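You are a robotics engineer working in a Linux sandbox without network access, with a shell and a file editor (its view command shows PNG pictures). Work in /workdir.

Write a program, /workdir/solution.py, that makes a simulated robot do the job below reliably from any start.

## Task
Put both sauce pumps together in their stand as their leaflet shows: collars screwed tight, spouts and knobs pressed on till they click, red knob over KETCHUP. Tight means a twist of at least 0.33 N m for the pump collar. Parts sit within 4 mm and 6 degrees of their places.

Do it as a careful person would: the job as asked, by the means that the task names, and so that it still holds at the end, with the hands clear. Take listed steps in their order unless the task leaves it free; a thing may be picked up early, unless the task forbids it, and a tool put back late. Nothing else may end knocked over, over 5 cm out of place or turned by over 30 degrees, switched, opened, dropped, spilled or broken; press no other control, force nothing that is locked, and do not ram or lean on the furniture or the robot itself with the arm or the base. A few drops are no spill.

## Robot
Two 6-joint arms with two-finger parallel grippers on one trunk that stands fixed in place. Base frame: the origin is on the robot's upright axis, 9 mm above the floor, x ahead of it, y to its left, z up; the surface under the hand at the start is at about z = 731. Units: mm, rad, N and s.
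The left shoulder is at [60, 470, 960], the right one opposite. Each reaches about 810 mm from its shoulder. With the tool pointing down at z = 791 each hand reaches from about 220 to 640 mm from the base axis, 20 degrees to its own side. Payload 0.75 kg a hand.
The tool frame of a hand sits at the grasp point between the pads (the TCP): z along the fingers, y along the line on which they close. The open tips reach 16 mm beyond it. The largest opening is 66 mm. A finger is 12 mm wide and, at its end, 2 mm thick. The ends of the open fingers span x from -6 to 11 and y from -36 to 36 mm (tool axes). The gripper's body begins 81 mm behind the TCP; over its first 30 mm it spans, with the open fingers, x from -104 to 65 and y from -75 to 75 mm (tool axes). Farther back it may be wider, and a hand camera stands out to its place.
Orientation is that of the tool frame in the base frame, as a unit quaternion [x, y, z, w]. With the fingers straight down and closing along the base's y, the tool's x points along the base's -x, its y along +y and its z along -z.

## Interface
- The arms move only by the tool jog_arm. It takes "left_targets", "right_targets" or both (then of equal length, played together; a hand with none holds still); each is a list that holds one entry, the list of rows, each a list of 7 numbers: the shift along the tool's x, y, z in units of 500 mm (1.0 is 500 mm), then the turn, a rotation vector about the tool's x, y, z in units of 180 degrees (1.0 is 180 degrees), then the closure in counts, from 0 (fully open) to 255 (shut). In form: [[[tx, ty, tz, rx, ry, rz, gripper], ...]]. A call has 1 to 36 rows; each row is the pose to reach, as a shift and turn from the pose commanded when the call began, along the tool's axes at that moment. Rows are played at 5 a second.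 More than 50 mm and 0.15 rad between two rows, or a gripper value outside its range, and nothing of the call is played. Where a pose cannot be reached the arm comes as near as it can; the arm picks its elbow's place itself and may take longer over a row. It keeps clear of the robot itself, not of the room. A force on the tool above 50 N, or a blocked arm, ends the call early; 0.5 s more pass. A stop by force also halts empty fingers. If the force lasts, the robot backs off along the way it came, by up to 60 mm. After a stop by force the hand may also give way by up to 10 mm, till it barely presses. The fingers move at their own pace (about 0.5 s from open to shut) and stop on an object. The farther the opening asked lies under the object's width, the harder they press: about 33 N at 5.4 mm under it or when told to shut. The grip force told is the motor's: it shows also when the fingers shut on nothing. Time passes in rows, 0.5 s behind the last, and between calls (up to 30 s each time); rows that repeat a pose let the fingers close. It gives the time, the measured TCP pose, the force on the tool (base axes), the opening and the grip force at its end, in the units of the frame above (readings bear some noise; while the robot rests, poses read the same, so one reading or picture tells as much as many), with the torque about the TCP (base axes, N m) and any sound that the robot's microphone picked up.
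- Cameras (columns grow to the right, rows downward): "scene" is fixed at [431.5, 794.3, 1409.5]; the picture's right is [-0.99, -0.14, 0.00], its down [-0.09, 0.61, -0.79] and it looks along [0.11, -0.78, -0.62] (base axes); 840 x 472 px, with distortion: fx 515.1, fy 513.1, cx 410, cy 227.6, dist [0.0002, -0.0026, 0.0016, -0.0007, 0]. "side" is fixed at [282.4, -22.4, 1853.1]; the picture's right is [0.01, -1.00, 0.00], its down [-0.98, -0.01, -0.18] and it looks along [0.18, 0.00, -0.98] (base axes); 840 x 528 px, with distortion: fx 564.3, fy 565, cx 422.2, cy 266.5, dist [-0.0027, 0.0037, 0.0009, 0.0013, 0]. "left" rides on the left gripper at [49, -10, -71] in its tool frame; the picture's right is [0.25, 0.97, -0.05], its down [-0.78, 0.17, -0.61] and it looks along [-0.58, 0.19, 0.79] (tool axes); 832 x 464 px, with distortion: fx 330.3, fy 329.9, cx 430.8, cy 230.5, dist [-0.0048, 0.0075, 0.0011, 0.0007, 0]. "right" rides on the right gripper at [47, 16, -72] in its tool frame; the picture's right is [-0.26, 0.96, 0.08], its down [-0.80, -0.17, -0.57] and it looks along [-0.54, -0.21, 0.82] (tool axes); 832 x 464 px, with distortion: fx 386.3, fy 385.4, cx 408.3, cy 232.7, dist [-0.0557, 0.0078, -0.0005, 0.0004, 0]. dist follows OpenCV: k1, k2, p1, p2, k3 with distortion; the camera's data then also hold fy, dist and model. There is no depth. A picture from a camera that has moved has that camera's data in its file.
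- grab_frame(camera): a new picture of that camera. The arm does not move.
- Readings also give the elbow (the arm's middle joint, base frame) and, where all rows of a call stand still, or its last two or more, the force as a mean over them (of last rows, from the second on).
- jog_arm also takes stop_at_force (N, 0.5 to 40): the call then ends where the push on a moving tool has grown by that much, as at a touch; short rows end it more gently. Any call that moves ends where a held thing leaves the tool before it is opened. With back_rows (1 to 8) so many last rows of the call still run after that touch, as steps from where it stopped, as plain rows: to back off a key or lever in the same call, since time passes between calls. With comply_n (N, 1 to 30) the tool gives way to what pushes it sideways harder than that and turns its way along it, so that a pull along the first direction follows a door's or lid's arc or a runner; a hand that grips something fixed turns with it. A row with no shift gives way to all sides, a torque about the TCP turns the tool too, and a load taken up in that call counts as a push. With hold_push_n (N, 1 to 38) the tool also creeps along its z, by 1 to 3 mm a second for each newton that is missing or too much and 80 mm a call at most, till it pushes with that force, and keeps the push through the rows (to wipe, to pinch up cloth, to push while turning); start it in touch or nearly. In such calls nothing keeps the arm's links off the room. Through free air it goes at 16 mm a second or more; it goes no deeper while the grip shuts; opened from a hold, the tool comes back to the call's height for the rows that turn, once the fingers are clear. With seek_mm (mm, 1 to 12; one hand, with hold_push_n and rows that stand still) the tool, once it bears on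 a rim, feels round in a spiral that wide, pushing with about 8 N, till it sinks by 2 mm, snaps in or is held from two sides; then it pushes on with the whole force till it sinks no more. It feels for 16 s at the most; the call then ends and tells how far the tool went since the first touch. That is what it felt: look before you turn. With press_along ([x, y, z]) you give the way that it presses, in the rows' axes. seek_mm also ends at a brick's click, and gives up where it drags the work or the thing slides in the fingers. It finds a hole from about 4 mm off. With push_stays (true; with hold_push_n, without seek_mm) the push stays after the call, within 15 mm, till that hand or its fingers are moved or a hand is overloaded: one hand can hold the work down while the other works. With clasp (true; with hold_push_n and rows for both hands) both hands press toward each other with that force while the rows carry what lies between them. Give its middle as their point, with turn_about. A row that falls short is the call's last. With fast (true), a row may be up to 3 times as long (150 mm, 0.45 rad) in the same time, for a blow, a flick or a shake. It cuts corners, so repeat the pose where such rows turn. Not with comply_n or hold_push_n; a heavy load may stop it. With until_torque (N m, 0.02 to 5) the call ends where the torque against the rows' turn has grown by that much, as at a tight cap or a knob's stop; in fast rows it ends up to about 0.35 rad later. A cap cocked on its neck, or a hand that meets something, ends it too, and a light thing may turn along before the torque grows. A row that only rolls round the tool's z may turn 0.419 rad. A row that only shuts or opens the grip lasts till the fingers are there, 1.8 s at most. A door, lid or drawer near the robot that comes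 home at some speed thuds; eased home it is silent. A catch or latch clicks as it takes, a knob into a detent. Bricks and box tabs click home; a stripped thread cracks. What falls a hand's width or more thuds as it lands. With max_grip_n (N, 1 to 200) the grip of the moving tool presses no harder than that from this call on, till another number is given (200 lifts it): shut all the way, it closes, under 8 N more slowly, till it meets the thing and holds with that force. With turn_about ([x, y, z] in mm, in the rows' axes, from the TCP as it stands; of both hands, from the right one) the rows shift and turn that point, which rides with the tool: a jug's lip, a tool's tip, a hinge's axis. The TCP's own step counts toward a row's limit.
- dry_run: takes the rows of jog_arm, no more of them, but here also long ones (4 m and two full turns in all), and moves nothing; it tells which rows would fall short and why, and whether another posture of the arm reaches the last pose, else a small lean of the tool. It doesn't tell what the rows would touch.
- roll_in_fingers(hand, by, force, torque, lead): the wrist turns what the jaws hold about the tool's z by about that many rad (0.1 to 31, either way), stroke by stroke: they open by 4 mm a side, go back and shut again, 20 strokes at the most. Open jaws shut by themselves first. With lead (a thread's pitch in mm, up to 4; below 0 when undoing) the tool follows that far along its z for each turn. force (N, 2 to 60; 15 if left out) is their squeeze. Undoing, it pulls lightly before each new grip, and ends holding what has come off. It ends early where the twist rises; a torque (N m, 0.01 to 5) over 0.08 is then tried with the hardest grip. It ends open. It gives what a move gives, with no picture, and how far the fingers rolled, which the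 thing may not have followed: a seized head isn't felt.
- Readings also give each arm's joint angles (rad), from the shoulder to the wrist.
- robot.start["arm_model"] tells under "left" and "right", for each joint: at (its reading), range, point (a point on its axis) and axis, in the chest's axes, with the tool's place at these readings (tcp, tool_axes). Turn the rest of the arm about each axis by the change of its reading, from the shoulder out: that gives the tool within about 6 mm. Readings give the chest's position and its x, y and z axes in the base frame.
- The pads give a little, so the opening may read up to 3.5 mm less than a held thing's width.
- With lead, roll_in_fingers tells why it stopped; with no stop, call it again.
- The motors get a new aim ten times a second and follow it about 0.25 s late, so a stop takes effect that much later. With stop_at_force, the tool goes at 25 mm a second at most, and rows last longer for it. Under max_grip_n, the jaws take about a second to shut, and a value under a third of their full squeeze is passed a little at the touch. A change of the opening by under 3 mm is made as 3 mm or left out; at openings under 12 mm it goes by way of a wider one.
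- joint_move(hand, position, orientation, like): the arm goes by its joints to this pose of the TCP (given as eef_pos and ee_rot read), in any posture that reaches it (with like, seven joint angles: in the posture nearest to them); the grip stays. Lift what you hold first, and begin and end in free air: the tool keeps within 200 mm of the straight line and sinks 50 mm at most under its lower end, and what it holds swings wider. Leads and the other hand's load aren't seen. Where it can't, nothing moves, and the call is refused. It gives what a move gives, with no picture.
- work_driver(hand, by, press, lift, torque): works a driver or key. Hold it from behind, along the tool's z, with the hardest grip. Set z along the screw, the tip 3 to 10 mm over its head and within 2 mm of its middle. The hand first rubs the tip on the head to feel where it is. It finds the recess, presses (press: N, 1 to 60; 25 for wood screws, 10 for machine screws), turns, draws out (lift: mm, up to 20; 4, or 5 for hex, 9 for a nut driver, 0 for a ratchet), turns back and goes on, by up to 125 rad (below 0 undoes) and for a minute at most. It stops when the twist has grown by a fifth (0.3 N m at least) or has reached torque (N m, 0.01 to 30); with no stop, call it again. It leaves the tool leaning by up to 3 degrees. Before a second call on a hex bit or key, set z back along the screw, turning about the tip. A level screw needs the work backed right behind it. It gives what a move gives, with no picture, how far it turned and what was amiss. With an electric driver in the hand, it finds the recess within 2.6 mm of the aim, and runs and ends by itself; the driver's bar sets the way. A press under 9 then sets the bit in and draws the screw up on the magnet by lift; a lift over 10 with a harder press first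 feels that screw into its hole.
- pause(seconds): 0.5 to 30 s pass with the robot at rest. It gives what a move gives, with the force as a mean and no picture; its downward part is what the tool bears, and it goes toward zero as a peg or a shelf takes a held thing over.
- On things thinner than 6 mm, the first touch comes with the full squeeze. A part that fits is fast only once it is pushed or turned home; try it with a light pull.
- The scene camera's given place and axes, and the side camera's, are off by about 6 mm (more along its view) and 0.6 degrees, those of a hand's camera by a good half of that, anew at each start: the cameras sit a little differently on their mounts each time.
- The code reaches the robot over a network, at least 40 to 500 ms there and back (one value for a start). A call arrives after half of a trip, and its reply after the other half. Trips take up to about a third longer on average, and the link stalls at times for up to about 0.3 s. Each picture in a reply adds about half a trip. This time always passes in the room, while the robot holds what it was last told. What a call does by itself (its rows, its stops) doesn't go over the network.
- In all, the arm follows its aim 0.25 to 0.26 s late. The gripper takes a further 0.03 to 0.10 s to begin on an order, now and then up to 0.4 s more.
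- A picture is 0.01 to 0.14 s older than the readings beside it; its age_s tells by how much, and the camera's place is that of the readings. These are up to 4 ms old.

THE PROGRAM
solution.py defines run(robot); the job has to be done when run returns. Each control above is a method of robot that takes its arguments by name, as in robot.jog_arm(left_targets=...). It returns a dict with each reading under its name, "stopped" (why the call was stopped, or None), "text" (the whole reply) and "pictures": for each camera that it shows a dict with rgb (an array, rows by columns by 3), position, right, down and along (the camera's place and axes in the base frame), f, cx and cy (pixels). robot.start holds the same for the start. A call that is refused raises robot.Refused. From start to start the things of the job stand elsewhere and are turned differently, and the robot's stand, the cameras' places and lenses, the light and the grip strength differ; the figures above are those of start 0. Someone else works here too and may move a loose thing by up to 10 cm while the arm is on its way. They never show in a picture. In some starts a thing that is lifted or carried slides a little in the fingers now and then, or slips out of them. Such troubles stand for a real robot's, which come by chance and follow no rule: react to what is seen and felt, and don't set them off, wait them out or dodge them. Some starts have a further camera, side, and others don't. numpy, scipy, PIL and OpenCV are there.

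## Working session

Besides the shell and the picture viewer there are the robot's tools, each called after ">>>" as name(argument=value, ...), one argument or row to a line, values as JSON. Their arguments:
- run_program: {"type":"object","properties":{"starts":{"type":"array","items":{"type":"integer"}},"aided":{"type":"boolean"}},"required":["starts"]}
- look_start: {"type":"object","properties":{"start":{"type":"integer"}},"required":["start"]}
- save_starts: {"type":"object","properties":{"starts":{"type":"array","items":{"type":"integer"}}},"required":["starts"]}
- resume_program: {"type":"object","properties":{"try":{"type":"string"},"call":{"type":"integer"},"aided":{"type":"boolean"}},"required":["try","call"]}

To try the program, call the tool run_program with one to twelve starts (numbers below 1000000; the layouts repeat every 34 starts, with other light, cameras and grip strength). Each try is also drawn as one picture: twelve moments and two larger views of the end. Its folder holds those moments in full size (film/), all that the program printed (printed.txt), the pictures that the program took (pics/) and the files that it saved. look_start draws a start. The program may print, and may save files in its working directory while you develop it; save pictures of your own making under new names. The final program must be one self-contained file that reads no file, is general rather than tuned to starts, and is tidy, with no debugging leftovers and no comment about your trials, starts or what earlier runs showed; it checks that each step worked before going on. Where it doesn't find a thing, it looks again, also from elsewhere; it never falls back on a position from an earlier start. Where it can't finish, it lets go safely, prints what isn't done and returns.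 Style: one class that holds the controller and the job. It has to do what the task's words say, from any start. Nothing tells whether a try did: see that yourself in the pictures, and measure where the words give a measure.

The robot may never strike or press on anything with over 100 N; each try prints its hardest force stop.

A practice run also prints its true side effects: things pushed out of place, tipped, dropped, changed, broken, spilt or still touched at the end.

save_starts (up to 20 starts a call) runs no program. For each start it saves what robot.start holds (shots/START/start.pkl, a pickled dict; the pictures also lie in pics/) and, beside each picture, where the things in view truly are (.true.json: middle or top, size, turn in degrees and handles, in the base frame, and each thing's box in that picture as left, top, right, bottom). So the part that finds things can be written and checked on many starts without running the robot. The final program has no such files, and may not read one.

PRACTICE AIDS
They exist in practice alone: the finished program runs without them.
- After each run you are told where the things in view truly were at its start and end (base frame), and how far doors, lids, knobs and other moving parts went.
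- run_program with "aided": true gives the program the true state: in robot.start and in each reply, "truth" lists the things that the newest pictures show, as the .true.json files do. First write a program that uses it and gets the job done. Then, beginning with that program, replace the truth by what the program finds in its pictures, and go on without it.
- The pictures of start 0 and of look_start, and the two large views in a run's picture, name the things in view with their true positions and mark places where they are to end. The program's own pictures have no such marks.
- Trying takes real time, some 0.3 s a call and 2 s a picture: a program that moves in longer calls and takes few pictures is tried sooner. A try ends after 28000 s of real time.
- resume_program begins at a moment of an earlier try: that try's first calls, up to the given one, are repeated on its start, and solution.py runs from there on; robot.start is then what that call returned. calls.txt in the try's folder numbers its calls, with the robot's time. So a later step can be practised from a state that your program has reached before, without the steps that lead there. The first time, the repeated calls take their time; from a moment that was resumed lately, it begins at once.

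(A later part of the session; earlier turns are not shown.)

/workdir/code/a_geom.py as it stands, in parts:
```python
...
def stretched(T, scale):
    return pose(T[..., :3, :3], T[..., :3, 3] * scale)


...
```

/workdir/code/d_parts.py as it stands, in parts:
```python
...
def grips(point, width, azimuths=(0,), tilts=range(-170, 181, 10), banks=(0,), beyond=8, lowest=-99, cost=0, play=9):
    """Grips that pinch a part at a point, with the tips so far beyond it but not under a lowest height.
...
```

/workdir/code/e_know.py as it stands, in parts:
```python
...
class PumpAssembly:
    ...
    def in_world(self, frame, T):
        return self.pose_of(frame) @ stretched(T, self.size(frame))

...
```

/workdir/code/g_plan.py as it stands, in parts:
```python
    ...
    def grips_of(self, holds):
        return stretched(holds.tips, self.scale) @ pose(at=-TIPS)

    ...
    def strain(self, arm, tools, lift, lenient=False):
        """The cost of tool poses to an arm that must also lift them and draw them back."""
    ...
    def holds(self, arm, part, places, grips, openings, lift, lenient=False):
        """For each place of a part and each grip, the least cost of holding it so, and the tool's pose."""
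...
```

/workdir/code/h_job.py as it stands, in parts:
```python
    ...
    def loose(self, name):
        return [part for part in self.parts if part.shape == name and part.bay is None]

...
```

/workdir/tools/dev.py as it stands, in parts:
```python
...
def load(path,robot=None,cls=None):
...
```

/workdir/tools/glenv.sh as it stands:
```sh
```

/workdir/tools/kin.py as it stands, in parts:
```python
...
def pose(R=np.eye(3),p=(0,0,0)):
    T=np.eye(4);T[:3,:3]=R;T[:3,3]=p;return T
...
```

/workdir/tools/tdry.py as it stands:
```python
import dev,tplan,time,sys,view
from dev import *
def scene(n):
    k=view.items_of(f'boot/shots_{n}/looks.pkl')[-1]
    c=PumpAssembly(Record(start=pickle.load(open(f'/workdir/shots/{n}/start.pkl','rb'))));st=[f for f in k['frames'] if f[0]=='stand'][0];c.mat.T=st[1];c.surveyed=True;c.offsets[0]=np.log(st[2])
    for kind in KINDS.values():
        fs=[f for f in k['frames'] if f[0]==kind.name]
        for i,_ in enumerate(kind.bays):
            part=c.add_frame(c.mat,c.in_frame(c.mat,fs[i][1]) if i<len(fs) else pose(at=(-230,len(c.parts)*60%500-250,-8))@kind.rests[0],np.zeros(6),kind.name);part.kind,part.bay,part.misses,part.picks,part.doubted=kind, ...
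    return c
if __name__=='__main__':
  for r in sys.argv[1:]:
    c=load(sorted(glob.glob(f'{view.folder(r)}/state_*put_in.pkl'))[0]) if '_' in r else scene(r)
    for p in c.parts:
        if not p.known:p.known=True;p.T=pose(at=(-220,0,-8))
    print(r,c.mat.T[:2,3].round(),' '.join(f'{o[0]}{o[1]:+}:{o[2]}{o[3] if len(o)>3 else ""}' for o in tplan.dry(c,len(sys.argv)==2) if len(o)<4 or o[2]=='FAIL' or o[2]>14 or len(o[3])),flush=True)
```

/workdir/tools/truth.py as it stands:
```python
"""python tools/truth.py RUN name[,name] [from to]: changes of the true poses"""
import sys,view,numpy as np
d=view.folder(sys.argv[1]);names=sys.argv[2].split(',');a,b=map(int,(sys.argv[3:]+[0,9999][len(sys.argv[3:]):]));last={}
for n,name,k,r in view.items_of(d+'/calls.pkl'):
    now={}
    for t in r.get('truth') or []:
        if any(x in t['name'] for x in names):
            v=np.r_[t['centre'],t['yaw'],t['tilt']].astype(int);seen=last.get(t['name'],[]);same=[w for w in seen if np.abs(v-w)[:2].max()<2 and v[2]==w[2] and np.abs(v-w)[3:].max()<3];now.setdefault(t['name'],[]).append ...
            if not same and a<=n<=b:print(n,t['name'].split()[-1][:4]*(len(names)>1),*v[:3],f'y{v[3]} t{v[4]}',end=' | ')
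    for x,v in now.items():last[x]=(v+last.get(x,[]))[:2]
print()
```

```bash
cd /workdir && . tools/env.sh && ts_ 022_46 20 100 150 | cut -c1-150; cat tools/tsweep.py
```

```text
20 look R stand 0.61 sta1:0.42
22 look R stand 0.68
22 find pan#23 0.75 [342.2 343.3 750.3] tilt 0.0 yaw 20.2
22 find grate#24 0.74 [396.2 -322.8 747.4] tilt 8.5 yaw -173.9
22 find jar#25 0.78 [628.6 -192.5 750.2] tilt 0.0 yaw 80.9
22 find jar#26 0.86 [606.5 216.1 750.3] tilt 0.0 yaw -6.9
22 find lid#27 0.82 [632.6 -314.6 750.2] tilt 0.0 yaw -13.6
22 find lid#28 0.91 [592.8 359.1 750.3] tilt 0.0 yaw -51.9
22 find barrel#29 0.83 [447.9 165.9 750.3] tilt 0.0 yaw -14.0
22 find barrel#30 0.80 [394.9 -148.4 750.3] tilt 0.0 yaw 7.8
22 find spout#31 0.58 [499.6 382.3 749.2] tilt 2.0 yaw 4.2
22 find spout#32 0.60 [557.1 -431.9 744.6] tilt 78.2 yaw -7.2
22 find plunger#33 0.81 [460. 308.8 750.3] tilt 0.0 yaw 50.6
22 find plunger#34 0.69 [501.4 247.6 750.3] tilt 0.0 yaw 47.7
22 find collar#35 0.75 [453. -172.7 750.3] tilt 0.0 yaw 160.8
22 find collar#36 0.68 [384.8 -53.1 750.3] tilt 0.0 yaw 19.4
22 find spring#37 0.71 [456.3 -324.4 749.8] tilt 0.0 yaw -89.7
22 find spring#38 0.74 [525.1 -325.9 749.8] tilt 0.0 yaw -70.7
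22 redness knob#39 33 -> 0.51 
22 find knob#39 0.85 [448.7 248.9 750.3] tilt 0.0 yaw 17.3
22 redness knob#40 33 -> 0.07 
22 find knob#40 0.75 [493.5 -273.5 750.3] tilt 0.0 yaw -81.0
22 find ball#41 0.61 [451.6 397.4 750.2] tilt 0.0 yaw 4.3
22 redness stand#1 8 1 -> 0.46 
22 redness stand#1 8 -1 -> 0.09 
22 real 1.1
22 put_in jar -1
22 pose_in jar [-0. 0. 76.5 75.7 -163.6 -8.2] 0.7762039660056658
22 plan jar#25 arr(1, 4, 4) 4 -> {cost=2.54 arm=right grip=49 spot=None} 
22 pick R jar#25 49
24 look R stand 0.24 jar25:0.01
24 find jar#25 0.45 [650.1 -192.4 753.9] tilt 4.8 yaw 84.0
24 refit jar#25 0.45 [650.1 -192.4 753.9] tilt 4.8 yaw 84.0
24 xx approach RuntimeError('the jar has moved')
24 xx pick RuntimeError('the jar has moved')
24 recover
24 pose_in jar [-2.1 -4.8 79.6 91.3 -167. -4.7] 0.45454545454545453
24 plan jar#25 arr(1, 4, 4) 6 -> {cost=3.14 arm=right grip=49 spot=None} 
24 pick R jar#25 49
26 look R stand 0.14 jar25:0.00
26 xx approach RuntimeError('the jar has moved')
26 xx pick RuntimeError('the jar has moved')
26 recover
26 seek jar#25
28 look scene side stand 0.73 spo31:0.45 spo32:0.55 plu34:0.42
30 look R stand 0.66 sta1:0.57 spo32:0.47 spr38:0.47
30 find jar#25 0.56 [621.7 -161. 752.8] tilt 3.3 yaw 81.6
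30 pose_in jar [-0.4 -3.5 77.2 67.3 -133.6 -5.9] 0.5588235294117647
30 plan jar#25 arr(1, 4, 4) 8 -> {cost=3.46 arm=right grip=49 spot=None} 
30 pick R jar#25 49
32 look R stand 0.83 jar25:0.91
33 glide R [616.3 -116.9 863.3] t30 a-8 err [-1.6 0.8 -0.2] F [-11.2 -8.8 0.3] w 14.1
34 look R stand 0.91 jar25:0.97
35 glide R [620.3 -117.1 847.5] t30 a-8 err [-0. 0.7 -0.8] F [-11.1 -8.5 0.3] w 14.1
36 open_to R 0.00 -> 2.1
37 glide R [620.3 -117.1 882.5] t30 a-8 err [-1. -0.9 -2.6] F [1. -0.5 -5. ] w 2.1
38 look R stand 0.87 jar25:0.94 held [613.1 -164.9 783.3] tilt 0.3 yaw 80.8
38 insert R jar#-1
42 look R L stand 0.77 jar25:0.86 held [544.1 -36.9 848.5] tilt 0.5 yaw -176.0
43 glide R [495.5 -43.2 932.2] t30 a93 err [-0.5 -0.5 -3.2] F [12.2 7.5 -1.4] w 2.1
44 glide R [495.5 -43.2 932.2] t30 a93 err [-1.2 -0.5 -0.2] F [4.6 2.4 -2.4] w 2.1
45 glide R [495.5 -43.2 932.2] t30 a93 err [0.2 0.1 -1.8] F [-8.8 -6.3 -1.6] w 2.1
47 look R L stand 0.79 jar25:0.90 held [543.3 -37.2 834.2] tilt 0.2 yaw -175.7
48 glide R [495.4 -43.1 921.4] t30 a93 err [-1.4 -1.6 -5.7] F [-4.6 -3.7 -1.6] w 2.1
50 look R L stand 0.77 jar25:0.82 held [540.5 -40.1 819. ] tilt 0.7 yaw -175.7
51 glide R [495.3 -43.1 853.7] t30 a93 err [0.3 -0.9 0.3] F [0.2 0.7 0.5] w 2.1
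52 open_to R 14.11 -> 14.1
53 glide R [495.9 -54.3 893.2] t30 a93 err [-0.5 1. 0.5] F [3. 2.2 -3. ] w 14.1
53 check_seat jar#25 R left
55 look R L stand 0.75 jar25:0.81 lid27:0.57
55 pose_in jar [0.1 0.2 -0.3 0.6 -0.3 -0. ] 0.8051948051948052
55 real 2.9
55 put_in jar 1
55 pose_in jar [-0. -0. -10.9 84.8 146.9 -8.1] None
55 plan jar#26 arr(1, 4, 4) 4 -> {cost=2.10 arm=left grip=75 spot=None} 
55 pick L jar#26 75
57 look L stand 0.91 jar26:0.98
58 glide L [610.5 259.2 862. ] t15 a-7 err [0.2 -0.6 0.3] F [-8.9 3.4 -1.2] w 14.1
59 look L stand 0.91 jar26:0.98
60 glide L [612.8 259. 846.2] t15 a-7 err [-0.1 -0.5 0.8] F [-0.8 0.3 1.8] w 14.1
61 open_to L 0.00 -> 2.1
62 glide L [612.8 259. 881.2] t15 a-7 err [0.5 0.1 -3. ] F [1.5 -1.3 -4.2] w 2.1
63 look L stand 0.90 jar26:0.96 held [606.7 218.2 779.7] tilt 1.1 yaw -6.8
63 insert L jar#1
63 park right
68 look L R stand 0.81 jar26:0.90 held [531.6 66.3 846.5] tilt 0.9 yaw 4.6
69 glide L [532.8 110.3 933.3] t15 a-2 err [0.3 0.4 -0.3] F [10.9 -11.1 -0.3] w 2.1
71 look L R stand 0.82 jar26:0.88 held [535. 67.5 834.9] tilt 0.3 yaw 4.5
72 glide L [532.8 110.3 922.4] t15 a-2 err [-0.6 0.8 0.5] F [11.4 -9. -0.2] w 2.1
74 look L R stand 0.82 jar26:0.91 held [534.6 67.4 825.3] tilt 0.4 yaw 4.2
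75 glide L [532.7 110.1 855.3] t15 a-1 err [0.1 0.4 -0.4] F [-0.9 2. 1.8] w 2.1
76 open_to L 14.11 -> 14.1
77 glide L [527.4 110.7 893.8] t15 a-0 err [0.9 0.8 0.8] F [0.7 -1. -4. ] w 14.1
77 check_seat jar#26 L right
79 look L R stand 0.81 jar26:0.79
79 pose_in jar [-0.2 0.1 -0.4 -0. -0.1 0.1] 0.7868020304568528
79 real 3.9
79 put_in lid -1
79 free_ball
79 seek ball#42
81 look scene side stand 0.67 sta1:0.43 jar25:0.31 jar26:0.00 spo32:0.59 plu34:0.52 bal41:0.00
83 look L stand 0.77 jar26:0.94 spo32:0.52
83 look_round left
83 park right
86 look L stand 0.80 jar26:0.82 plu33:0.56
88 look L stand 0.78 spo31:0.21 bal41:0.57
90 look L stand 0.80
92 look L stand 0.72 sta1:0.53 pan23:0.53 bar29:0.59
94 look L stand 0.70 jar26:0.44
94 find ball#42 0.62 [621.8 -22.2 749.4] tilt 0.0 yaw 4.4
94 plan barrel#29 arr(1, 4, 4) 4 -> {cost=inf arm=left grip=0 spot=None} 
94 xx free_ball RuntimeError('the barrel cannot be reached')
94 recover
94 free_ball
94 seek barrel#29
96 look scene side stand 0.62 sta1:0.56 jar25:0.11 jar26:0.01 spo32:0.36 plu34:0.42 kno39:0.54 bal41:0.00
98 look L stand 0.78 jar26:0.96 spo31:0.34 bal41:0.00
98 find barrel#29 0.69 [448.1 165.9 749.1] tilt 0.0 yaw -134.7 
98 plan barrel#30 arr(1, 4, 4) 4 -> {cost=inf arm=left grip=0 spot=None} 
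98 xx free_ball RuntimeError('the barrel cannot be reached')
98 recover
98 free_ball
98 seek barrel#30
100 look scene side stand 0.63 sta1:0.55 jar25:0.11 jar26:0.00 spo32:0.36 plu34:0.51 bal41:0.23
from tdry import *
for n in (12,32):
    c=scene(n)
    for name in ('pan','grate','jar'):
        k=KINDS[name]
        for bay,p in zip(k.bays,[p for p in c.parts if p.kind is k]):b=c.berth(k,bay);c.seat(p,b,b.T)
    print([p.T[:3,3] for p in c.loose('ball')])
    for arm in c.arms:
        def travel(arm,q,*a):T=links(arm.shoulder,q)[3];print(n,arm.hand,desc(T),'cam',c.in_frame(c.mat,T@arm.mount)[:3,3])
        c.travel=travel
        t=time.time();c.watch(arm,apply(c.mat.T,(85,50*SIDE[arm.hand],8)),rise=43,nearest=192);c.watch(arm,apply(c.mat.T,(76,-60,8)),rise=40);print(time.time()-t)
    for name in ('lid','barrel'):
        k=KINDS[name]
        for bay,p in zip(k.bays,[p for p in c.parts if p.kind is k]):b=c.berth(k,bay);c.seat(p,b,b.T)
    ball=c.loose('ball')[0]
    for x in (120,100,80,60,30,0):
        row=[]
        for y in (-110,-121,-130,-140,-150,-170,-200):
            ball.T=pose(at=(x,y,0));row.append(c.plan(ball,c.over(c.berth(ball.kind,-1),91)[None],4).cost)
        print(x,np.array(row))
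```

```bash
cd /workdir && . tools/env.sh && cat tools/tslip.py; timeout 300 python tools/tslip.py 2>&1 | tail -50; cat /tmp/s1.log /tmp/s2.log; ls data/syn*
```

```text
"""python tools/tslip.py RUN..: offline test of the in-hand refit"""
import dev,view,sys
from dev import *
rng=np.random.default_rng(1)
for run in sys.argv[1:]:
  out=[]
  for f in sorted(glob.glob(view.folder(run)+'/state_*_insert.pkl')):
    c=load(f);arm=[a for a in c.arms if a.held][0];p=arm.held;v=c.views[-1]
    if span(c.pose_of(v.camera),c.pose_of(c.cameras[arm.hand]))>1:continue
    v.moves=c.moves
    def look(*a):
        m,d=c.fit([v],[p])[p.number];p.fit=m/d if d>=20 else None
    c.look=look;c.inspect(p,arm.hand);f0=p.fit;b=c.belief();T=p.T;res=''
    for k in range(3):
        c.believe(b);p.T=shifted(swung(T,about(Y,rng.normal(0,14)*DEG),TIPS/2),rng.normal(0,4,3)*[1,0,1]);c.loosen(p,(2,5,2,1.5,.7,1.5));ok=c.inspect(p,arm.hand)
        m=pose(at=p.kind.shape.middle*c.scale);e=span(nearest_like(p.kind,p.T,T,c.scale)@m,T@m,30);res+=f' {e:.0f}{"" if ok else "!"}'
    out.append(f'{p.kind.name} {f0 or 0:.2f}:{res}')
  print(run,' | '.join(out),flush=True)ls: cannot access 'data/syn*': No such file or directory
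```

```bash
cd /workdir && . tools/env.sh && ps aux | grep synth | head -5; grep -H -B3 "!! .*left\|!! .*held" runs/*/trace.txt | grep -v "TEST\|travel\|^--" | cut -c6-170 | sed -E 's/ +/ /g' | tail -60
```

```text
agent     3559  0.0  0.1   5260  4208 ?        SNs  21:26   0:00 sh -c SMALL=1 python tools/synth.py 42 7; python tools/synth.py 43 7
agent     3701  0.0  0.0   4320  2644 ?        S    21:28   0:00 grep synth
015_start6/trace.txt- 22 56.6 look left stand 0.63 pan23:0.78 (0.2s) held [426.4 214.9 791.7] tilt 1.8 yaw 0.4
015_start6/trace.txt- 22 56.6 insert left 0
015_start6/trace.txt- 22 56.6 carry left [478.5 -32.9 764.2] t180 a89 17.70
015_start6/trace.txt: 23 60.4 !! stopped in row 8 (left hand): the held thing left the tool; the commanded pose is now the measured one
016_start18/trace.txt- 142 207.7 carry left arr(1, 4, 4) 20
016_start18/trace.txt- 142 207.7 park right
016_start18/trace.txt: 144 214.3 !! stopped in row 5 (left hand): the held thing left the tool; the commanded pose is now the measured one
020_start78/trace.txt- 148 264.6 carry right arr(1, 4, 4) 20
020_start78/trace.txt- 148 264.6 park left
020_start78/trace.txt: 150 272.0 !! stopped in row 5 (right hand): the held thing left the tool; the commanded pose is now the measured one
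020_start86/trace.txt- 35 72.1 look left right stand 0.64 pan23:0.31 gra24:0.57 jar26:0.04 spr37:0.48 bal41:0.30 (0.6s) held [ 360.7 461.7 1069.8] tilt 2.8 y
020_start86/trace.txt- 35 72.1 find jar#26 0.00 [ 659.7 -193.6 745.4] tilt 0.0 yaw -158.4 
020_start86/trace.txt: 37 84.9 !! stopped in row 13 (left hand): the held thing left the tool; the commanded pose is now the measured one
021_start69/trace.txt- 30 58.3 look left stand 0.51 pan23:0.47 (0.4s) held [419.7 148.1 789.5] tilt 1.0 yaw -19.4
021_start69/trace.txt- 30 58.3 insert left pan#0
021_start69/trace.txt- 30 58.3 carry left arr(1, 4, 4) 17.30
021_start69/trace.txt: 31 65.9 !! stopped in row 25 (left hand): the held thing left the tool; the commanded pose is now the measured one
021_start75/trace.txt- 839 1398.2 glide left [549. 340.3 787.8] t32 a31 err [-0.4 0.1 0.5] [-0.1 -0. 0.3] F [-6.2 1.7 1.9] Mz 0.05 w 32.6
021_start75/trace.txt- 839 1398.2 -> [549. 340.3 787.8] t32 a31
021_start75/trace.txt- 840 1399.4 open_to left 0.00 -> 14.4
021_start75/trace.txt: 841 1401.8 !! stopped in row 6 (left hand): the held thing left the tool; the commanded pose is now the measured one
021_start86/trace.txt- 27 57.7 glide left [390.1 214.8 770.3] t20 a-90 err [-0. 0.5 -0.2] [-0.1 -0.1 0.1] F [-4.7 3.4 2.7] Mz -0.02 w 12.1
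021_start86/trace.txt- 27 57.7 -> [390.1 214.8 770.3] t20 a-90
021_start86/trace.txt- 28 59.0 open_to left 0.00 -> 2.0
021_start86/trace.txt: 29 61.0 !! stopped in row 5 (left hand): the held thing left the tool; the commanded pose is now the measured one
021_start86/trace.txt- 92 151.0 carry left arr(1, 4, 4) 17.30
021_start86/trace.txt- 92 151.0 park right
021_start86/trace.txt: 94 158.3 !! stopped in row 10 (left hand): the held thing left the tool; the commanded pose is now the measured one heard: thud, thud
```

```bash
cd /workdir && . tools/env.sh && cat tools/tdry.py tools/tplan.py tools/tfail.py; cat > /tmp/a.py <<'E'
from dev import *
c=load('runs/022_start46/state_0094_recover.pkl')
ball=c.loose('ball')[1];print(ball.T[:3,3],c.scale,c.mat.T[:3,3])
p=c.loose('barrel')[0];p.known=True;kind=p.kind;grips,op=c.grips_of(kind.holds),kind.holds.openings
for y in (-12,-50,-90,-120):
  for z in (4,8):
    start=c.in_world(c.mat,pose(at=(80,y,z)))
    for arm in c.arms:
        tools=(start@stretched(kind.likes,c.scale)@grips[:,None]).reshape(-1,4,4)
        print(y,z,arm.hand,[(np.isfinite(c.strain(arm,tools,l)).sum(),round(c.holds(arm,p,start[None],grips,op,l)[0].min(),1)) for l in (20,45,92)])
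E
python /tmp/a.py
```

```text
import dev,tplan,time,sys,view
from dev import *
def scene(n):
    k=view.items_of(f'boot/shots_{n}/looks.pkl')[-1]
    c=PumpAssembly(Record(start=pickle.load(open(f'/workdir/shots/{n}/start.pkl','rb'))));st=[f for f in k['frames'] if f[0]=='stand'][0];c.mat.T=st[1];c.surveyed=True;c.offsets[0]=np.log(st[2])
    for kind in KINDS.values():
        fs=[f for f in k['frames'] if f[0]==kind.name]
        for i,_ in enumerate(kind.bays):
            part=c.add_frame(c.mat,c.in_frame(c.mat,fs[i][1]) if i<len(fs) else pose(at=(-230,len(c.parts)*60%500-250,-8))@kind.rests[0],np.zeros(6),kind.name);part.kind,part.bay,part.misses,part.picks,part.doubted=kind,None,0,0,False;c.parts.append(part);c.lay(part,1)
    return c
if __name__=='__main__':
  for r in sys.argv[1:]:
    c=load(sorted(glob.glob(f'{view.folder(r)}/state_*put_in.pkl'))[0]) if '_' in r else scene(r)
    for p in c.parts:
        if not p.known:p.known=True;p.T=pose(at=(-220,0,-8))
    print(r,c.mat.T[:2,3].round(),' '.join(f'{o[0]}{o[1]:+}:{o[2]}{o[3] if len(o)>3 else ""}' for o in tplan.dry(c,len(sys.argv)==2) if len(o)<4 or o[2]=='FAIL' or o[2]>14 or len(o[3])),flush=True)
import sys,pickle,time,numpy as np
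sys.path[:0]=['/workdir/tools','/workdir/build'];import sol
from sol import *
np.set_printoptions(precision=1,suppress=True,linewidth=150)
sol.load_net=lambda:None
def desc(T):z=T[:3,2];return f'tilt {np.degrees(np.arccos(-z[2])):.0f} az {np.degrees(np.arctan2(z[1],z[0])):.0f}'
def dry(c,verbose=True):
    out=[]
    for kind in KINDS.values():
        for bay in sorted(kind.bays,key=lambda bay:bay*c.mat.T[1,3]):
            if (kind.name,bay) in c.seated:continue
            ps=[p for p in c.parts if p.kind is kind and p.bay is None and p.known]
            if not ps:out.append((kind.name,bay,'missing'));continue
            part=max(ps,key=lambda p:p.T[1,3]*bay) if kind.name!='knob' or not hasattr(ps[0],'red') else max(ps,key=lambda p:p.red*bay)
            for attempt in range(5):
                t=time.process_time();goal=c.over(c.berth(kind,bay),kind.drop);p=c.plan(part,goal[None],4+2*attempt);t=time.process_time()-t
                if not np.isfinite(p.cost):out.append((kind.name,bay,'FAIL',part.T[:3,3].round()));verbose and print(out[-1]);break
                g=c.grips_of(kind.holds)[[p.grip]];o=kind.holds.openings[[p.grip]];c0,T0=c.holds(p.arm,part,c.pose_of(part)[None],g,o,35);c1,T1=c.holds(p.arm,part,(goal if p.spot is None else p.spot)[None],g,o,kind.mouth-kind.drop+14 if p.spot is None else 30)
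                if attempt==0:out.append((kind.name,bay,round(p.cost,1),'' if p.spot is None else 'H' if kind.name=='spout' and p.spot[2,2]>.9 else '*'))
                if verbose:print(f'{kind.name:8}{bay:2} {p.arm.hand:5} cost {p.cost:5.1f} {t:4.1f}s open {o[0]:.0f} from {c.pose_of(part)[:3,3]} ({c0[0,0]:.1f} {desc(T0[0,0])}) to {"goal" if p.spot is None else p.spot[:3,3]} ({c1[0,0]:.1f} {desc(T1[0,0])})',flush=True)
                if p.spot is None:break
                part.T=c.in_frame(c.mat,p.spot)
            part.parent=c.berth(kind,bay).host;part.T=pose(at=kind.seat*[1,bay,1]);part.bay=bay;c.seated[kind.name,bay]=part
            if kind.name=='collar':
                try:w=c.widest_swing(part);out.append(('sw',bay,f'{w.arm.hand[0]}{desc(w.grip).split()[1]}/{(w.first-w.last)/DEG:.0f}'))
                except RuntimeError:out.append(('sw',bay,'FAIL'))
    return out
"""python tools/tfail.py N:kind:bay .. : why a plan fails; picture v/a.png"""
import tdry,tplan,sys,json,view
from dev import *
from sheet import sheet
ims=[];lab=[]
for a in sys.argv[1:]:
    n,name,bay=a.split(':');bay=int(bay);c=tdry.scene(n)
    for kind,b in c.steps():
        ps=[p for p in c.parts if p.kind is kind and p.bay is None];part=max(ps,key=lambda p:p.T[1,3]*b)
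        if (kind.name,b)==(name,bay):break
        be=c.berth(kind,b);c.seat(part,be,be.T)
    g,o=c.grips_of(kind.holds),kind.holds.openings;own=kind.holds.costs+c.crowding(g,o,[(kind.name,np.eye(4),c.scale)])/2
    W=c.pose_of(part);goal=c.over(c.berth(kind,bay),kind.drop);s=''
    for arm in c.arms:
        for P,lift in((W,35),(goal,kind.mouth-kind.drop+14)):
            co,T=c.holds(arm,part,P[None],g,o,lift);co=co[0]+own;i=co.argmin();s+=f' | {co[i]:.1f} n{np.isfinite(co).sum()} '+(tplan.desc(T[0,i]) if np.isfinite(co[i]) else '')
    print(a,W[:3,3],'up',part.T[2,:3].round(2).tolist(),'low',round(apply(part.T,kind.shape.V)[:,2].min(),1),s)
    K=[k for k in view.items_of(f'boot/shots_{n}/looks.pkl')]
    for k in [k for k in K if k['name'] in('side','scene')][-2:]:
        ims.append(view.draw(view.undist(cv2.imread(f'shots/{n}/pics/000_{k["name"]}.png'),k['pic']),k,'o',','.join(map(str,apply(W,kind.shape.middle))),110,300));lab.append(a)
sheet(ims,'v/a.png',min(len(ims),6),1,labels=lab)
[ 81.4 -43.9   0.4] 0.9804021866733734 [539.   14.6 749. ]
-12 4 left [(np.int64(92), np.float64(inf)), (np.int64(90), np.float64(inf)), (np.int64(80), np.float64(inf))]
-12 4 right [(np.int64(72), np.float64(inf)), (np.int64(72), np.float64(inf)), (np.int64(70), np.float64(inf))]
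-12 8 left [(np.int64(92), np.float64(4.7)), (np.int64(90), np.float64(8.1)), (np.int64(78), np.float64(inf))]
-12 8 right [(np.int64(74), np.float64(4.7)), (np.int64(74), np.float64(4.7)), (np.int64(70), np.float64(4.7))]
-50 4 left [(np.int64(38), np.float64(inf)), (np.int64(38), np.float64(inf)), (np.int64(32), np.float64(inf))]
-50 4 right [(np.int64(114), np.float64(4.6)), (np.int64(114), np.float64(4.7)), (np.int64(110), np.float64(5.9))]
-50 8 left [(np.int64(38), np.float64(inf)), (np.int64(38), np.float64(inf)), (np.int64(32), np.float64(inf))]
-50 8 right [(np.int64(114), np.float64(1.5)), (np.int64(114), np.float64(1.7)), (np.int64(106), np.float64(2.8))]
-90 4 left [(np.int64(0), np.float64(inf)), (np.int64(0), np.float64(inf)), (np.int64(0), np.float64(inf))]
-90 4 right [(np.int64(146), np.float64(1.1)), (np.int64(144), np.float64(1.1)), (np.int64(136), np.float64(1.8))]
-90 8 left [(np.int64(0), np.float64(inf)), (np.int64(0), np.float64(inf)), (np.int64(0), np.float64(inf))]
-90 8 right [(np.int64(146), np.float64(0.6)), (np.int64(142), np.float64(0.6)), (np.int64(134), np.float64(1.3))]
-120 4 left [(np.int64(0), np.float64(inf)), (np.int64(0), np.float64(inf)), (np.int64(0), np.float64(inf))]
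-120 4 right [(np.int64(168), np.float64(0.7)), (np.int64(166), np.float64(0.9)), (np.int64(150), np.float64(1.0))]
-120 8 left [(np.int64(0), np.float64(inf)), (np.int64(0), np.float64(inf)), (np.int64(0), np.float64(inf))]
-120 8 right [(np.int64(170), np.float64(0.6)), (np.int64(166), np.float64(0.6)), (np.int64(150), np.float64(0.6))]
```

```bash
cd /workdir && . tools/env.sh && ts_ 022_66 22 999 150 | grep -v "look\|glide\|open_to\|hop \|xx [tcip]\|park" | cut -c1-110 | head -120; python tools/truth.py 022_66 ball 0 999; python tools/truth.py 022_66 pan 0 999
```

```text
23 find pan#23 0.93 [437.8 240.8 742.9] tilt 0.0 yaw -9.1
23 find grate#24 0.73 [394.1 -304. 743. ] tilt 0.0 yaw 167.4
23 find jar#25 0.81 [625.1 -225.5 743. ] tilt 0.0 yaw -3.8
23 find jar#26 0.79 [647.9 171. 742.9] tilt 0.0 yaw 16.8
23 find lid#27 0.72 [594. -369.2 743. ] tilt 0.0 yaw -50.9
23 find lid#28 0.80 [655.2 299.4 742.9] tilt 0.0 yaw 176.1
23 find barrel#29 0.78 [389.8 -114.4 743. ] tilt 0.0 yaw -17.3
23 find barrel#30 0.85 [548.3 147.1 742.9] tilt 0.0 yaw -23.6
23 find spout#31 0.60 [476.2 363.5 757.7] tilt 102.6 yaw 140.4
23 find spout#32 0.46 [519.4 -398.7 742.5] tilt 1.6 yaw -4.0
23 find plunger#33 0.64 [520.5 -291.5 743. ] tilt 0.0 yaw 2.3
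23 find plunger#34 0.70 [562.5 245.7 742.9] tilt 0.0 yaw 44.8
23 find collar#35 0.81 [474.1 -177. 743. ] tilt 0.0 yaw 165.6
23 find collar#36 0.79 [485.5 134.3 742.9] tilt 0.0 yaw -156.2
23 find spring#37 0.76 [568.2 293.9 742.4] tilt 0.0 yaw 164.2
23 find spring#38 0.60 [493.8 -346. 742.5] tilt 0.0 yaw -76.9
23 redness knob#39 33 -> 0.10 
23 find knob#39 0.75 [462.2 -300.9 743. ] tilt 0.0 yaw -158.0
23 redness knob#40 33 -> 0.58 
23 find knob#40 0.74 [392.5 24.3 742.9] tilt 0.0 yaw -158.5
23 find ball#41 0.80 [448.7 370.9 744.1] tilt 0.0 yaw -3.8
23 redness stand#1 8 1 -> 0.60 
23 redness stand#1 8 -1 -> 0.18 
23 real 1.5
23 put_in pan 0
23 pose_in pan [0. 0. -5.2 -43.7 261.8 -8.2] 0.9271099744245525
23 plan pan#23 arr(1, 4, 4) 4 -> {cost=7.53 arm=left grip=220 spot=None} 
23 pick L pan#23 220
31 insert L pan#0
33 !! stopped: TEST DROP
33 recover
36 seek pan#23
42 find pan#23 0.57 [468.5 -2.1 768.5] tilt 16.4 yaw 161.7 
42 pose_in pan [-16.3 1.5 -14.3 4.2 20.3 18.4] 0.5740740740740741
42 plan pan#23 arr(1, 4, 4) 6 -> {cost=7.82 arm=left grip=219 spot=None} 
42 pick L pan#23 219
44 xx approach RuntimeError('the pan has moved')
44 recover
44 pose_in pan [-15.6 -0.1 1.1 -4. 20.6 18.6] 0.36220472440944884
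44 plan pan#23 arr(1, 4, 4) 8 -> {cost=7.81 arm=left grip=220 spot=None} 
44 pick L pan#23 220
50 recover
52 seek pan#23
56 find pan#23 0.52 [465. -48.3 745.3] tilt 4.4 yaw -5.4
56 pose_in pan [-1.6 -4.1 -1.5 3.1 -27. -5. ] 0.5185185185185185
56 seek ball#41
60 find ball#41 0.72 [450.6 370.9 742. ] tilt 0.0 yaw -3.9 
60 plan pan#23 arr(1, 4, 4) 10 -> {cost=inf arm=left grip=0 spot=None} 
60 recover
60 seek pan#23
64 find pan#23 0.37 [460.7 -50. 746.2] tilt 5.4 yaw -4.3
64 find pan#23 0.53 [455.4 -47.5 754. ] tilt 1.3 yaw 175.3
64 pose_in pan [1. 0.8 -0.8 -6.3 -27. 3.6] 0.5275229357798165
64 plan collar#35 arr(39, 4, 4) 4 -> {cost=2.69 arm=right grip=30 spot=None}
64 pick R collar#35 30
72 set_down R arr(39, 4, 4)
80 pose_in pan [-0.6 -0.2 -1.2 -8.8 -26.8 3.6] None
80 plan barrel#29 arr(39, 4, 4) 4 -> {cost=0.41 arm=right grip=32 spot=None}
80 pick R barrel#29 32
88 set_down R arr(39, 4, 4)
89 !! stopped: TEST DROP
89 xx set_down RuntimeError('the R arm was stopped: TEST DROP')
89 recover
92 pose_in pan [0. -0.1 -1.7 -7.6 -26.4 5. ] 0.4375
92 plan knob#40 arr(39, 4, 4) 4 -> {cost=0.37 arm=right grip=36 spot=None}
92 pick R knob#40 36
100 set_down R arr(39, 4, 4)
106 pose_in pan [-0.1 0. -1.7 -7.6 -26.4 4.8] 0.8157894736842105
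106 plan pan#23 arr(1, 4, 4) 12 -> {cost=7.41 arm=right grip=188 spot=None} 
106 pick R pan#23 188
116 insert R pan#0
131 check_seat pan#23 R left
133 pose_in pan [-0.1 0.6 0.5 -0.9 0.4 -0.5] 0.7860262008733624
133 real 6.7
133 put_in jar 1
133 pose_in jar [-0. 0.1 21. 77.7 152.4 -8.3] 0.7307692307692307
133 plan jar#26 arr(1, 4, 4) 4 -> {cost=2.36 arm=left grip=78 spot=None} 
133 pick L jar#26 78
145 insert L jar#1
161 check_seat jar#26 L right
163 pose_in jar [-0. -0.1 -0.7 -0.5 -0.6 -0.6] 0.9128205128205128
163 real 7.8
163 put_in jar -1
163 pose_in jar [-0.1 -0. 0.2 83.7 -140.8 -8.2] 0.8852459016393442
163 plan jar#25 arr(1, 4, 4) 4 -> {cost=2.03 arm=right grip=104 spot=None} 
163 pick R jar#25 104
172 insert R jar#-1
196 wiggle R [550.6 -124.5 917.4] t15 a-5
203 check_seat jar#25 R left
205 pose_in jar [0.1 -0. 0.1 0.4 -0. -0.3] 0.934010152284264
205 real 9.4
205 put_in lid 1
205 free_ball
205 seek ball#42
209 find ball#42 0.59 [631.7 -133.5 743.4] tilt 0.1 yaw -3.9 
209 seek barrel#29
214 find barrel#29 0.67 [314.1 -272.8 733.3] tilt 0.1 yaw -34.6 
214 plan barrel#30 arr(1, 4, 4) 4 -> {cost=6.02 arm=left grip=36 spot=[324.1 147.1 732.7] t180 a129}
214 pick L barrel#30 36
222 free_ball
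222 set_down L arr(1, 4, 4)
228 free_ball
228 plan barrel#29 arr(1, 4, 4) 6 -> {cost=1.86 arm=right grip=42 spot=None} 
228 pick R barrel#29 42
238 find spout#31 0.31 [572.5 315.7 761.9] tilt 89.0 yaw 149.8
238 free_ball
251 free_ball
251 set_down R arr(26, 4, 4)
255 find collar#36 0.49 [488. 133.5 746.9] tilt 12.0 yaw -86.5 
259 free_ball
259 seek ball#42
265 find ball#42 0.73 [621. -157.1 743.9] tilt 0.1 yaw -3.9 
265 plan barrel#29 arr(1, 4, 4) 8 -> {cost=2.09 arm=right grip=42 spot=None} 
265 pick R barrel#29 42
269 find spring#37 0.41 [571.8 292.5 742.6] tilt 0.1 yaw 172.0
275 free_ball
289 free_ball
289 set_down R arr(26, 4, 4)
297 free_ball
297 seek ball#42Traceback (most recent call last):
  File "/workdir/tools/truth.py", line 4, in <module>
    for n,name,k,r in view.items_of(d+'/calls.pkl'):
                      ~~~~~~~~~~~~~^^^^^^^^^^^^^^^^
  File "/workdir/tools/view.py", line 9, in items_of
    with open(path,'rb') as f:
         ~~~~^^^^^^^^^^^
FileNotFoundError: [Errno 2] No such file or directory: '/workdir/runs/022_start66/calls.pkl'
Traceback (most recent call last):
  File "/workdir/tools/truth.py", line 4, in <module>
    for n,name,k,r in view.items_of(d+'/calls.pkl'):
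                      ~~~~~~~~~~~~~^^^^^^^^^^^^^^^^
  File "/workdir/tools/view.py", line 9, in items_of
    with open(path,'rb') as f:
         ~~~~^^^^^^^^^^^
FileNotFoundError: [Errno 2] No such file or directory: '/workdir/runs/022_start66/calls.pkl'
```

```bash
cd /workdir && . tools/env.sh && ls runs/022_start88 runs/022_start66 | tr '\n' ' '; for r in runs/02[01]*; do echo $r $(ls $r | grep -c state) $(ls $r | grep -v state); done; for r in runs/02[012]*; do echo $r $(grep -o "stand 0\.[0-9]*" $r/trace.txt | awk '{n++; if($2<.55)a++; if($2<.45)b++} END{print n,a,b}'); done; ls data/syn*
```

```text
runs/022_start66: calls.txt code.py.txt printed.txt solution.py state_0133_pick.pkl state_0133_put_in.pkl state_0145_insert.pkl state_0163_pick.pkl state_0163_put_in.pkl state_0172_insert.pkl state_0205_put_in.pkl state_0205_seek.pkl state_0209_seek.pkl state_0214_pick.pkl state_0222_set_down.pkl state_0228_pick.pkl state_0251_set_down.pkl state_0259_seek.pkl state_0265_pick.pkl state_0289_set_down.pkl state_0297_seek.pkl state_0303_pick.pkl state_0311_set_down.pkl state_0318_pick.pkl state_0328_insert.pkl state_0342_pick.pkl state_0342_put_in.pkl state_0351_insert.pkl state_0370_pick.pkl state_0370_put_in.pkl state_0378_insert.pkl state_0395_pick.pkl state_0395_put_in.pkl state_0403_insert.pkl state_0420_pick.pkl state_0420_put_in.pkl state_0428_insert.pkl state_0429_recover.pkl state_0432_seek.pkl state_0436_pick.pkl state_0445_insert.pkl state_0461_pick.pkl state_0461_put_in.pkl state_0469_insert.pkl state_0490_put_in.pkl trace.txt  runs/022_start88: calls.pkl calls.txt code.py.txt printed.txt solution.py state_0061_pick.pkl state_0061_put_in.pkl state_0069_insert.pkl state_0090_pick.pkl state_0090_put_in.pkl state_0098_set_down.pkl state_0104_pick.pkl state_0115_insert.pkl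 state_0132_pick.pkl state_0132_put_in.pkl state_0140_insert.pkl state_0155_pick.pkl state_0155_put_in.pkl state_0165_insert.pkl state_0165_recover.pkl state_0165_set_down.pkl state_0181_seek.pkl state_0185_pick.pkl state_0195_insert.pkl state_0225_push_home.pkl state_0247_pick.pkl state_0247_put_in.pkl state_0255_insert.pkl state_0275_push_home.pkl state_0278_recover.pkl state_0279_push_home.pkl trace.txt runs/020_start69 58 calls.txt code.py.txt printed.txt solution.py trace.txt
runs/020_start74 95 calls.txt code.py.txt printed.txt solution.py trace.txt
runs/020_start78 69 calls.txt code.py.txt printed.txt solution.py trace.txt
runs/020_start86 50 calls.txt code.py.txt printed.txt solution.py trace.txt
runs/021_start69 40 calls.pkl calls.txt code.py.txt printed.txt solution.py trace.txt
runs/021_start71 90 calls.txt code.py.txt film.png printed.txt solution.py trace.txt
runs/021_start75 108 calls.txt code.py.txt printed.txt solution.py trace.txt
runs/021_start86 0 calls.pkl calls.txt clean.pkl code.py.txt film.png printed.txt solution.py trace.txt
runs/020_start69 166 15 1
runs/020_start74 303 22 15
runs/020_start78 172 21 3
runs/020_start86 144 16 2
runs/021_start69 159 4
runs/021_start71 283 49 8
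runs/021_start75 299 39 13
runs/021_start86 46 13 2
runs/022_start105 136 1 1
runs/022_start46 182 6 2
runs/022_start66 140 1
runs/022_start88 93 5 3
data/syn_41_0.npy
data/syn_42_0.npy
```

```bash
cd /workdir && . tools/env.sh && cat tools/label.py tools/clean.py; ls runs/*/clean.pkl runs/*/looks.pkl boot/*/looks.pkl 2>/dev/null | wc -l;  ls runs/*/clean.pkl runs/*/looks.pkl | tr '\n' ' '
```

```text
"""python tools/label.py NET FOLDER... : looks.pkl -> data/real/*.npy (rgb+label, upright) and *.idx"""
import sys,os,pickle,glob,numpy as np,cv2
sys.path[:0]=['/workdir/tools','/workdir/build']
import gl,train,view
from sol import *
from sheet import sheet
W=train.views(np.load(f'/workdir/data/{sys.argv[1]}.npy'));os.makedirs('/workdir/data/real',exist_ok=True);rng=np.random.default_rng(0)
def grow(m,r):return cv2.distanceTransform((~m).astype('u1'),cv2.DIST_L2,3)<=r
DARK=[L.pan,L.pan_in,L.collar,L.collar_top,L.collar_in,L.piston,L.well,L.neck_in,L.socket_in,L.bore,L.grate,L.jar_in]
CHROME=[L.tube,L.hub,L.plug,L.rod,L.neck,L.socket,L.ball,L.spring,L.spring_end,L.socket_in,L.piston,L.grate_side]
def make(bgr,k):
    p,C=k['pic'],k['C'];sh=bgr.shape[:2];hand=k['name'] in HANDS;rgb=np.ascontiguousarray(bgr[...,::-1]);qt=round(np.arctan2(p['right'][2],-p['down'][2])/(90*DEG))
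    z=np.rot90(train.logits(W,np.ascontiguousarray(np.rot90(rgb,qt))),-qt);z=cv2.resize(np.ascontiguousarray(z),sh[::-1]);net=z.argmax(2)
    items=[(f[0],scaled(f[1],f[2])) for f in k['frames'] if f[0]!='leaflets'];lab=gl.labels(items,C,p,sh);arms=[]
    for h,(T,w,q) in k['tools'].items():
        up,fo,_,_=links(np.array([60.,470*SIDE[h],960]),q)
        if h!=k['name']:arms+=[('palm',T),('forearm',fo),('upper arm',up),('cam',T@pose(at=(55,0,-75)))]
    arm=gl.labels(items+arms,C,p,sh)==L.robot;near=grow(arm,45 if hand else 16)
    if hand:near[:,:170]|=lab[:,:170]<=L.holder;near[:,-170:]|=lab[:,-170:]<=L.holder
    s=cv2.GaussianBlur(rgb,(0,0),1.2).astype('f');grey=(np.ptp(s,axis=2)<10+.22*s.max(2))&(s.max(2)<135);own=np.take_along_axis(z,lab[...,None].astype(int),2)[...,0];d=z[...,L.robot]-own
    out=lab.copy();green=(s[...,1]>s[...,0]*1.1+2);ground=(lab==L.mat)|(lab==L.holder);dark=np.isin(lab,DARK);body=grow(arm&(lab!=L.robot),45 if hand else 16);free=(lab!=L.robot)&(body|~grow(lab==L.robot,2.5))
    out[free&body&grey&(lab>L.robot)&(net!=lab)&(arm|(d>-3))]=255
    if not k.get('complete'):out[grow(grow(~grow(~(ground&~green),1.5),1.5),3)&(lab<=L.holder)]=255
    out[free&body&ground&~green]=255
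    out[free&(near|(lab==0))&grey&~green&(d>np.where(lab==0,0,np.where(dark,4,1)))&(body|~dark)]=L.robot
    out[free&arm&grey&~green&~dark&((lab<=L.holder)|(d>-2))]=L.robot
    out[(lab==0)&grey&((~grow(lab==L.robot,12)&~(arm&(out==L.robot)))|(d>0)&~arm)]=254
    out[~free&(lab>0)&(lab!=L.robot)&grow((out==L.robot)&free,3)]=255
    stand=[f for f in k['frames'] if f[0]=='stand'][0];Cs=inverse(stand[1])@C;yy,xx=np.mgrid[:sh[0],:sh[1]];ray=np.dstack([(xx-p['cx'])/p['f'],(yy-p['cy'])/p['f'],xx*0+1])@Cs[:3,:3].T
    t=-Cs[2,3]/np.minimum(ray[...,2],-.01);land=Cs[:2,3]+ray[...,:2]*t[...,None];table=(np.abs(land+(70,0))<(220,490)).all(2)
    if k.get('missing'):
        ls=sum((list(np.unique(KINDS[m].shape.labels))+CHROME*(m in('spout','plunger','spring','ball','grate')) for m in k['missing']),[]);out[grow(np.isin(net,ls)&table&~grow(lab>L.robot,3),5 if hand else 3)&(lab<=L.holder)]=255
    for at,rad in k.get('spheres',[]):
        P=apply(inverse(C),at)
        if P[2]>rad:out[(np.hypot(xx-p['cx']-P[0]/P[2]*p['f'],yy-p['cy']-P[1]/P[2]*p['f'])<rad*p['f']*norm(P)/P[2]**2)&(out!=L.robot)]=255
    for f in k.get('doubt',[]):
        P=apply(inverse(C)@scaled(f[1],f[2]),MESHES[f[0]].middle)
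        m=gl.labels([(f[0],scaled(f[1],f[2]))],C,p,sh)>0;out[grow(m,min(8*p['f']/max(P[2],50),40))&(out!=L.robot)]=255
    return np.ascontiguousarray(np.rot90(np.dstack([rgb,out]),qt)),np.rot90(net,qt)
def centres(lab,net):
    lab=lab*(lab!=254)
    imp=cv2.LUT(lab,train.IMP);k=np.ones((3,3),'u1');hi=cv2.dilate(lab,k);b=((hi!=cv2.erode(lab,k))&(hi<255))*cv2.dilate(imp,k)**2+((net!=lab)&(lab<255)&((net>3)|(lab>3)))*np.float32(.06)
    w=cv2.GaussianBlur(cv2.resize(b.astype('f'),None,fx=.125,fy=.125,interpolation=cv2.INTER_AREA),(0,0),5).astype(float)+.008;j=rng.choice(w.size,96,p=(w/w.sum()).ravel());return (np.c_[j%w.shape[1],j//w.shape[1]]*8+4).astype('i2'),w.mean()
if __name__=='__main__':
  for d in sys.argv[2:]:
    K=view.items_of(d+('/clean.pkl' if os.path.exists(d+'/clean.pkl') else '/looks.pkl'));name=os.path.basename(d.rstrip('/'));idx=[]
    for f in glob.glob(f'/workdir/data/real/{name}-*.npy'):os.remove(f)
    for k in K:
        q,due=k['quality']
        if due>30 and q<(.33 if k['n']==0 else .25):continue
        a,net=make(view.image(d,k),k);c,w=centres(np.ascontiguousarray(a[...,3]),net);f=f"/workdir/data/real/{name}-{k['n']}-{k['name']}.npy";np.save(f,a);idx.append((f,c,w*k.get('weight',1)))
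    pickle.dump(idx,open(f'/workdir/data/real/{name}.idx','wb'));print(name,len(idx),'of',len(K),end='; ',flush=True)
"""python tools/clean.py RUN... : looks.pkl -> clean.pkl (poses checked by the truth or in hindsight)"""
import sys,pickle,view,numpy as np
from sol import *
def mid(f):
    if f[0]=='spout':V=apply(scaled(f[1],f[2]),MESHES[f[0]].V);return (V.min(0)+V.max(0))/2 if 0 else apply(scaled(f[1],f[2]),MESHES[f[0]].middle)
    return apply(scaled(f[1],f[2]),MESHES[f[0]].middle)
def residuals(k):
    """frame number -> (distance, tilt difference) for parts that the truth lists"""
    P=[f for f in k['frames'] if f[0] in KINDS];pairs=[];lost=set()
    for t in k.get('truth') or []:
        kind=t['name'].split()[-1];fs=[f for f in P if f[0]==kind]
        if kind not in KINDS:continue
        f=min(fs,key=lambda f:norm(mid(f)-t['centre']),default=None)
        if f is None or norm(mid(f)-t['centre'])>35:lost.add(kind)
        else:pairs.append((f,t))
    if len(pairs)<4:return {},lost
    A=np.array([mid(f) for f,t in pairs]);B=np.array([t['centre'] for f,t in pairs]);w=np.ones(len(A));c=A.mean(0)
    J=np.concatenate([np.c_[-skew(a-c),np.eye(3),(a-c)] for a in A])
    for s in(10,5,3,2,2):
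        W=np.repeat(w,3);x=np.linalg.solve(J.T@(J*W[:,None])+np.diag([1e4]*3+[1e-3]*3+[1e4]),J.T@(W*(B-A).ravel()));r=B-A-(J@x).reshape(-1,3);w=1/(1+(norm(r)/s)**2)**2
    return {f[4]:(e,0 if f[0]=='ball' else abs(np.degrees(np.arccos(min(abs(f[1][2,2]),1)))-min(t['tilt'],180-t['tilt']))) for (f,t),e in zip(pairs,r)},lost
def root(k):return [f for f in k['frames'] if f[0]=='mat'][0]
if __name__=='__main__':
  for run in sys.argv[1:]:
    d=view.folder(run);K=view.items_of(d+'/looks.pkl');first=next((k for k in K if sum(f[0] in KINDS for f in k['frames'])>10),None)
    if first is None:continue
    for k in K:
        if not any(f[0] in KINDS for f in k['frames']):
            r0,r1=root(first),root(k);k['frames']+=[(f[0],r1[1]@stretched(inverse(r0[1])@f[1],r1[2]/r0[2]),r1[2],None,f[4],False) for f in first['frames'] if f[0] in KINDS];k['early']=1
    gone=[]
    for k in K:
        far=lambda kind,at:min([norm(mid(f)-at) for f in k['frames'] if f[0]==kind],default=99)>25
        T=[(t['name'].split()[-1],np.array(t['centre'])) for t in k.get('truth') or [] if t['name'].split()[-1] in KINDS]
        gone=[g for g in gone if not any(g[0]==n and norm(g[1]-at)<10 for n,at in T) and sum(n==g[0] for n,_ in T)<len(KINDS[g[0]].bays)]
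        gone=[g for g in gone+T if far(*g)];k['spheres']=[(at,MESHES[n].radius+15) for n,at in gone]
    later={};out=[];stat={};last=None
    for k in K[::-1]:
        res,lost=residuals(k);k['doubt']=[];miss=set(lost);R=inverse(root(k)[1]);P=[f for f in k['frames'] if f[0] in KINDS]
        for f in P:
            at=apply(R,mid(f));ok=f[3] is not None and f[3]>.42
            if f[4] in res:ok=norm(res[f[4]][0])<3.3 and res[f[4]][1]<5.5 or f[3] is not None and f[3]>.55
            elif not ok and not f[5]:ok=f[4] in later and norm(later[f[4]]-at)<2.5 or f[3] is None and f[4] not in later
            if ok and(f[3] is not None or f[4] in res) and not f[5]:later[f[4]]=at
            if not ok:
                k['doubt'].append(f);miss.add(f[0])
                if f[3] is not None:stat[f[0]]=stat.get(f[0],0)+1
        miss|={n for n,kind in KINDS.items() if sum(f[0]==n for f in P)<len(kind.bays)}
        k['missing']=list(miss);k['complete']=not miss;k['quality']=(1,100)
        if k.get('early') or any(f[0] in('lid','jar') and f[3] is not None for f in k['doubt']) or sum(f[3] is not None for f in k['doubt'])>2:continue
        out.append(k)
    out=out[::-1]
    for k in out:k['weight']=1.5/sum(np.exp(-(span(k['C'],j['C'])/15)**2) for j in out if j['name']==k['name'] and abs(j['n']-k['n'])<120)
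    out=[k for k in out if k['weight']>.25 or np.random.random()<k['weight']*4]
    for k in out:k['weight']=max(k['weight'],.25)
    pickle.Pickler;f=open(d+'/clean.pkl','wb');[pickle.dump(k,f) for k in out];f.close();print(run,len(out),'of',len(K),'doubts',stat)
84
runs/015_start1/clean.pkl runs/015_start1/looks.pkl runs/015_start3/clean.pkl runs/015_start3/looks.pkl runs/015_start4/clean.pkl runs/015_start4/looks.pkl runs/015_start6/clean.pkl runs/015_start6/looks.pkl runs/016_start18/clean.pkl runs/016_start18/looks.pkl runs/016_start20/clean.pkl runs/016_start20/looks.pkl runs/016_start29/clean.pkl runs/016_start29/looks.pkl runs/016_start4/clean.pkl runs/016_start4/looks.pkl runs/017_start20/looks.pkl runs/018_start20/looks.pkl runs/018_start3/looks.pkl runs/018_start4/looks.pkl runs/018_start7/looks.pkl runs/019_start20/looks.pkl runs/019_start3/clean.pkl runs/019_start3/looks.pkl runs/019_start4/looks.pkl runs/019_start7/looks.pkl runs/021_start86/clean.pkl 
```

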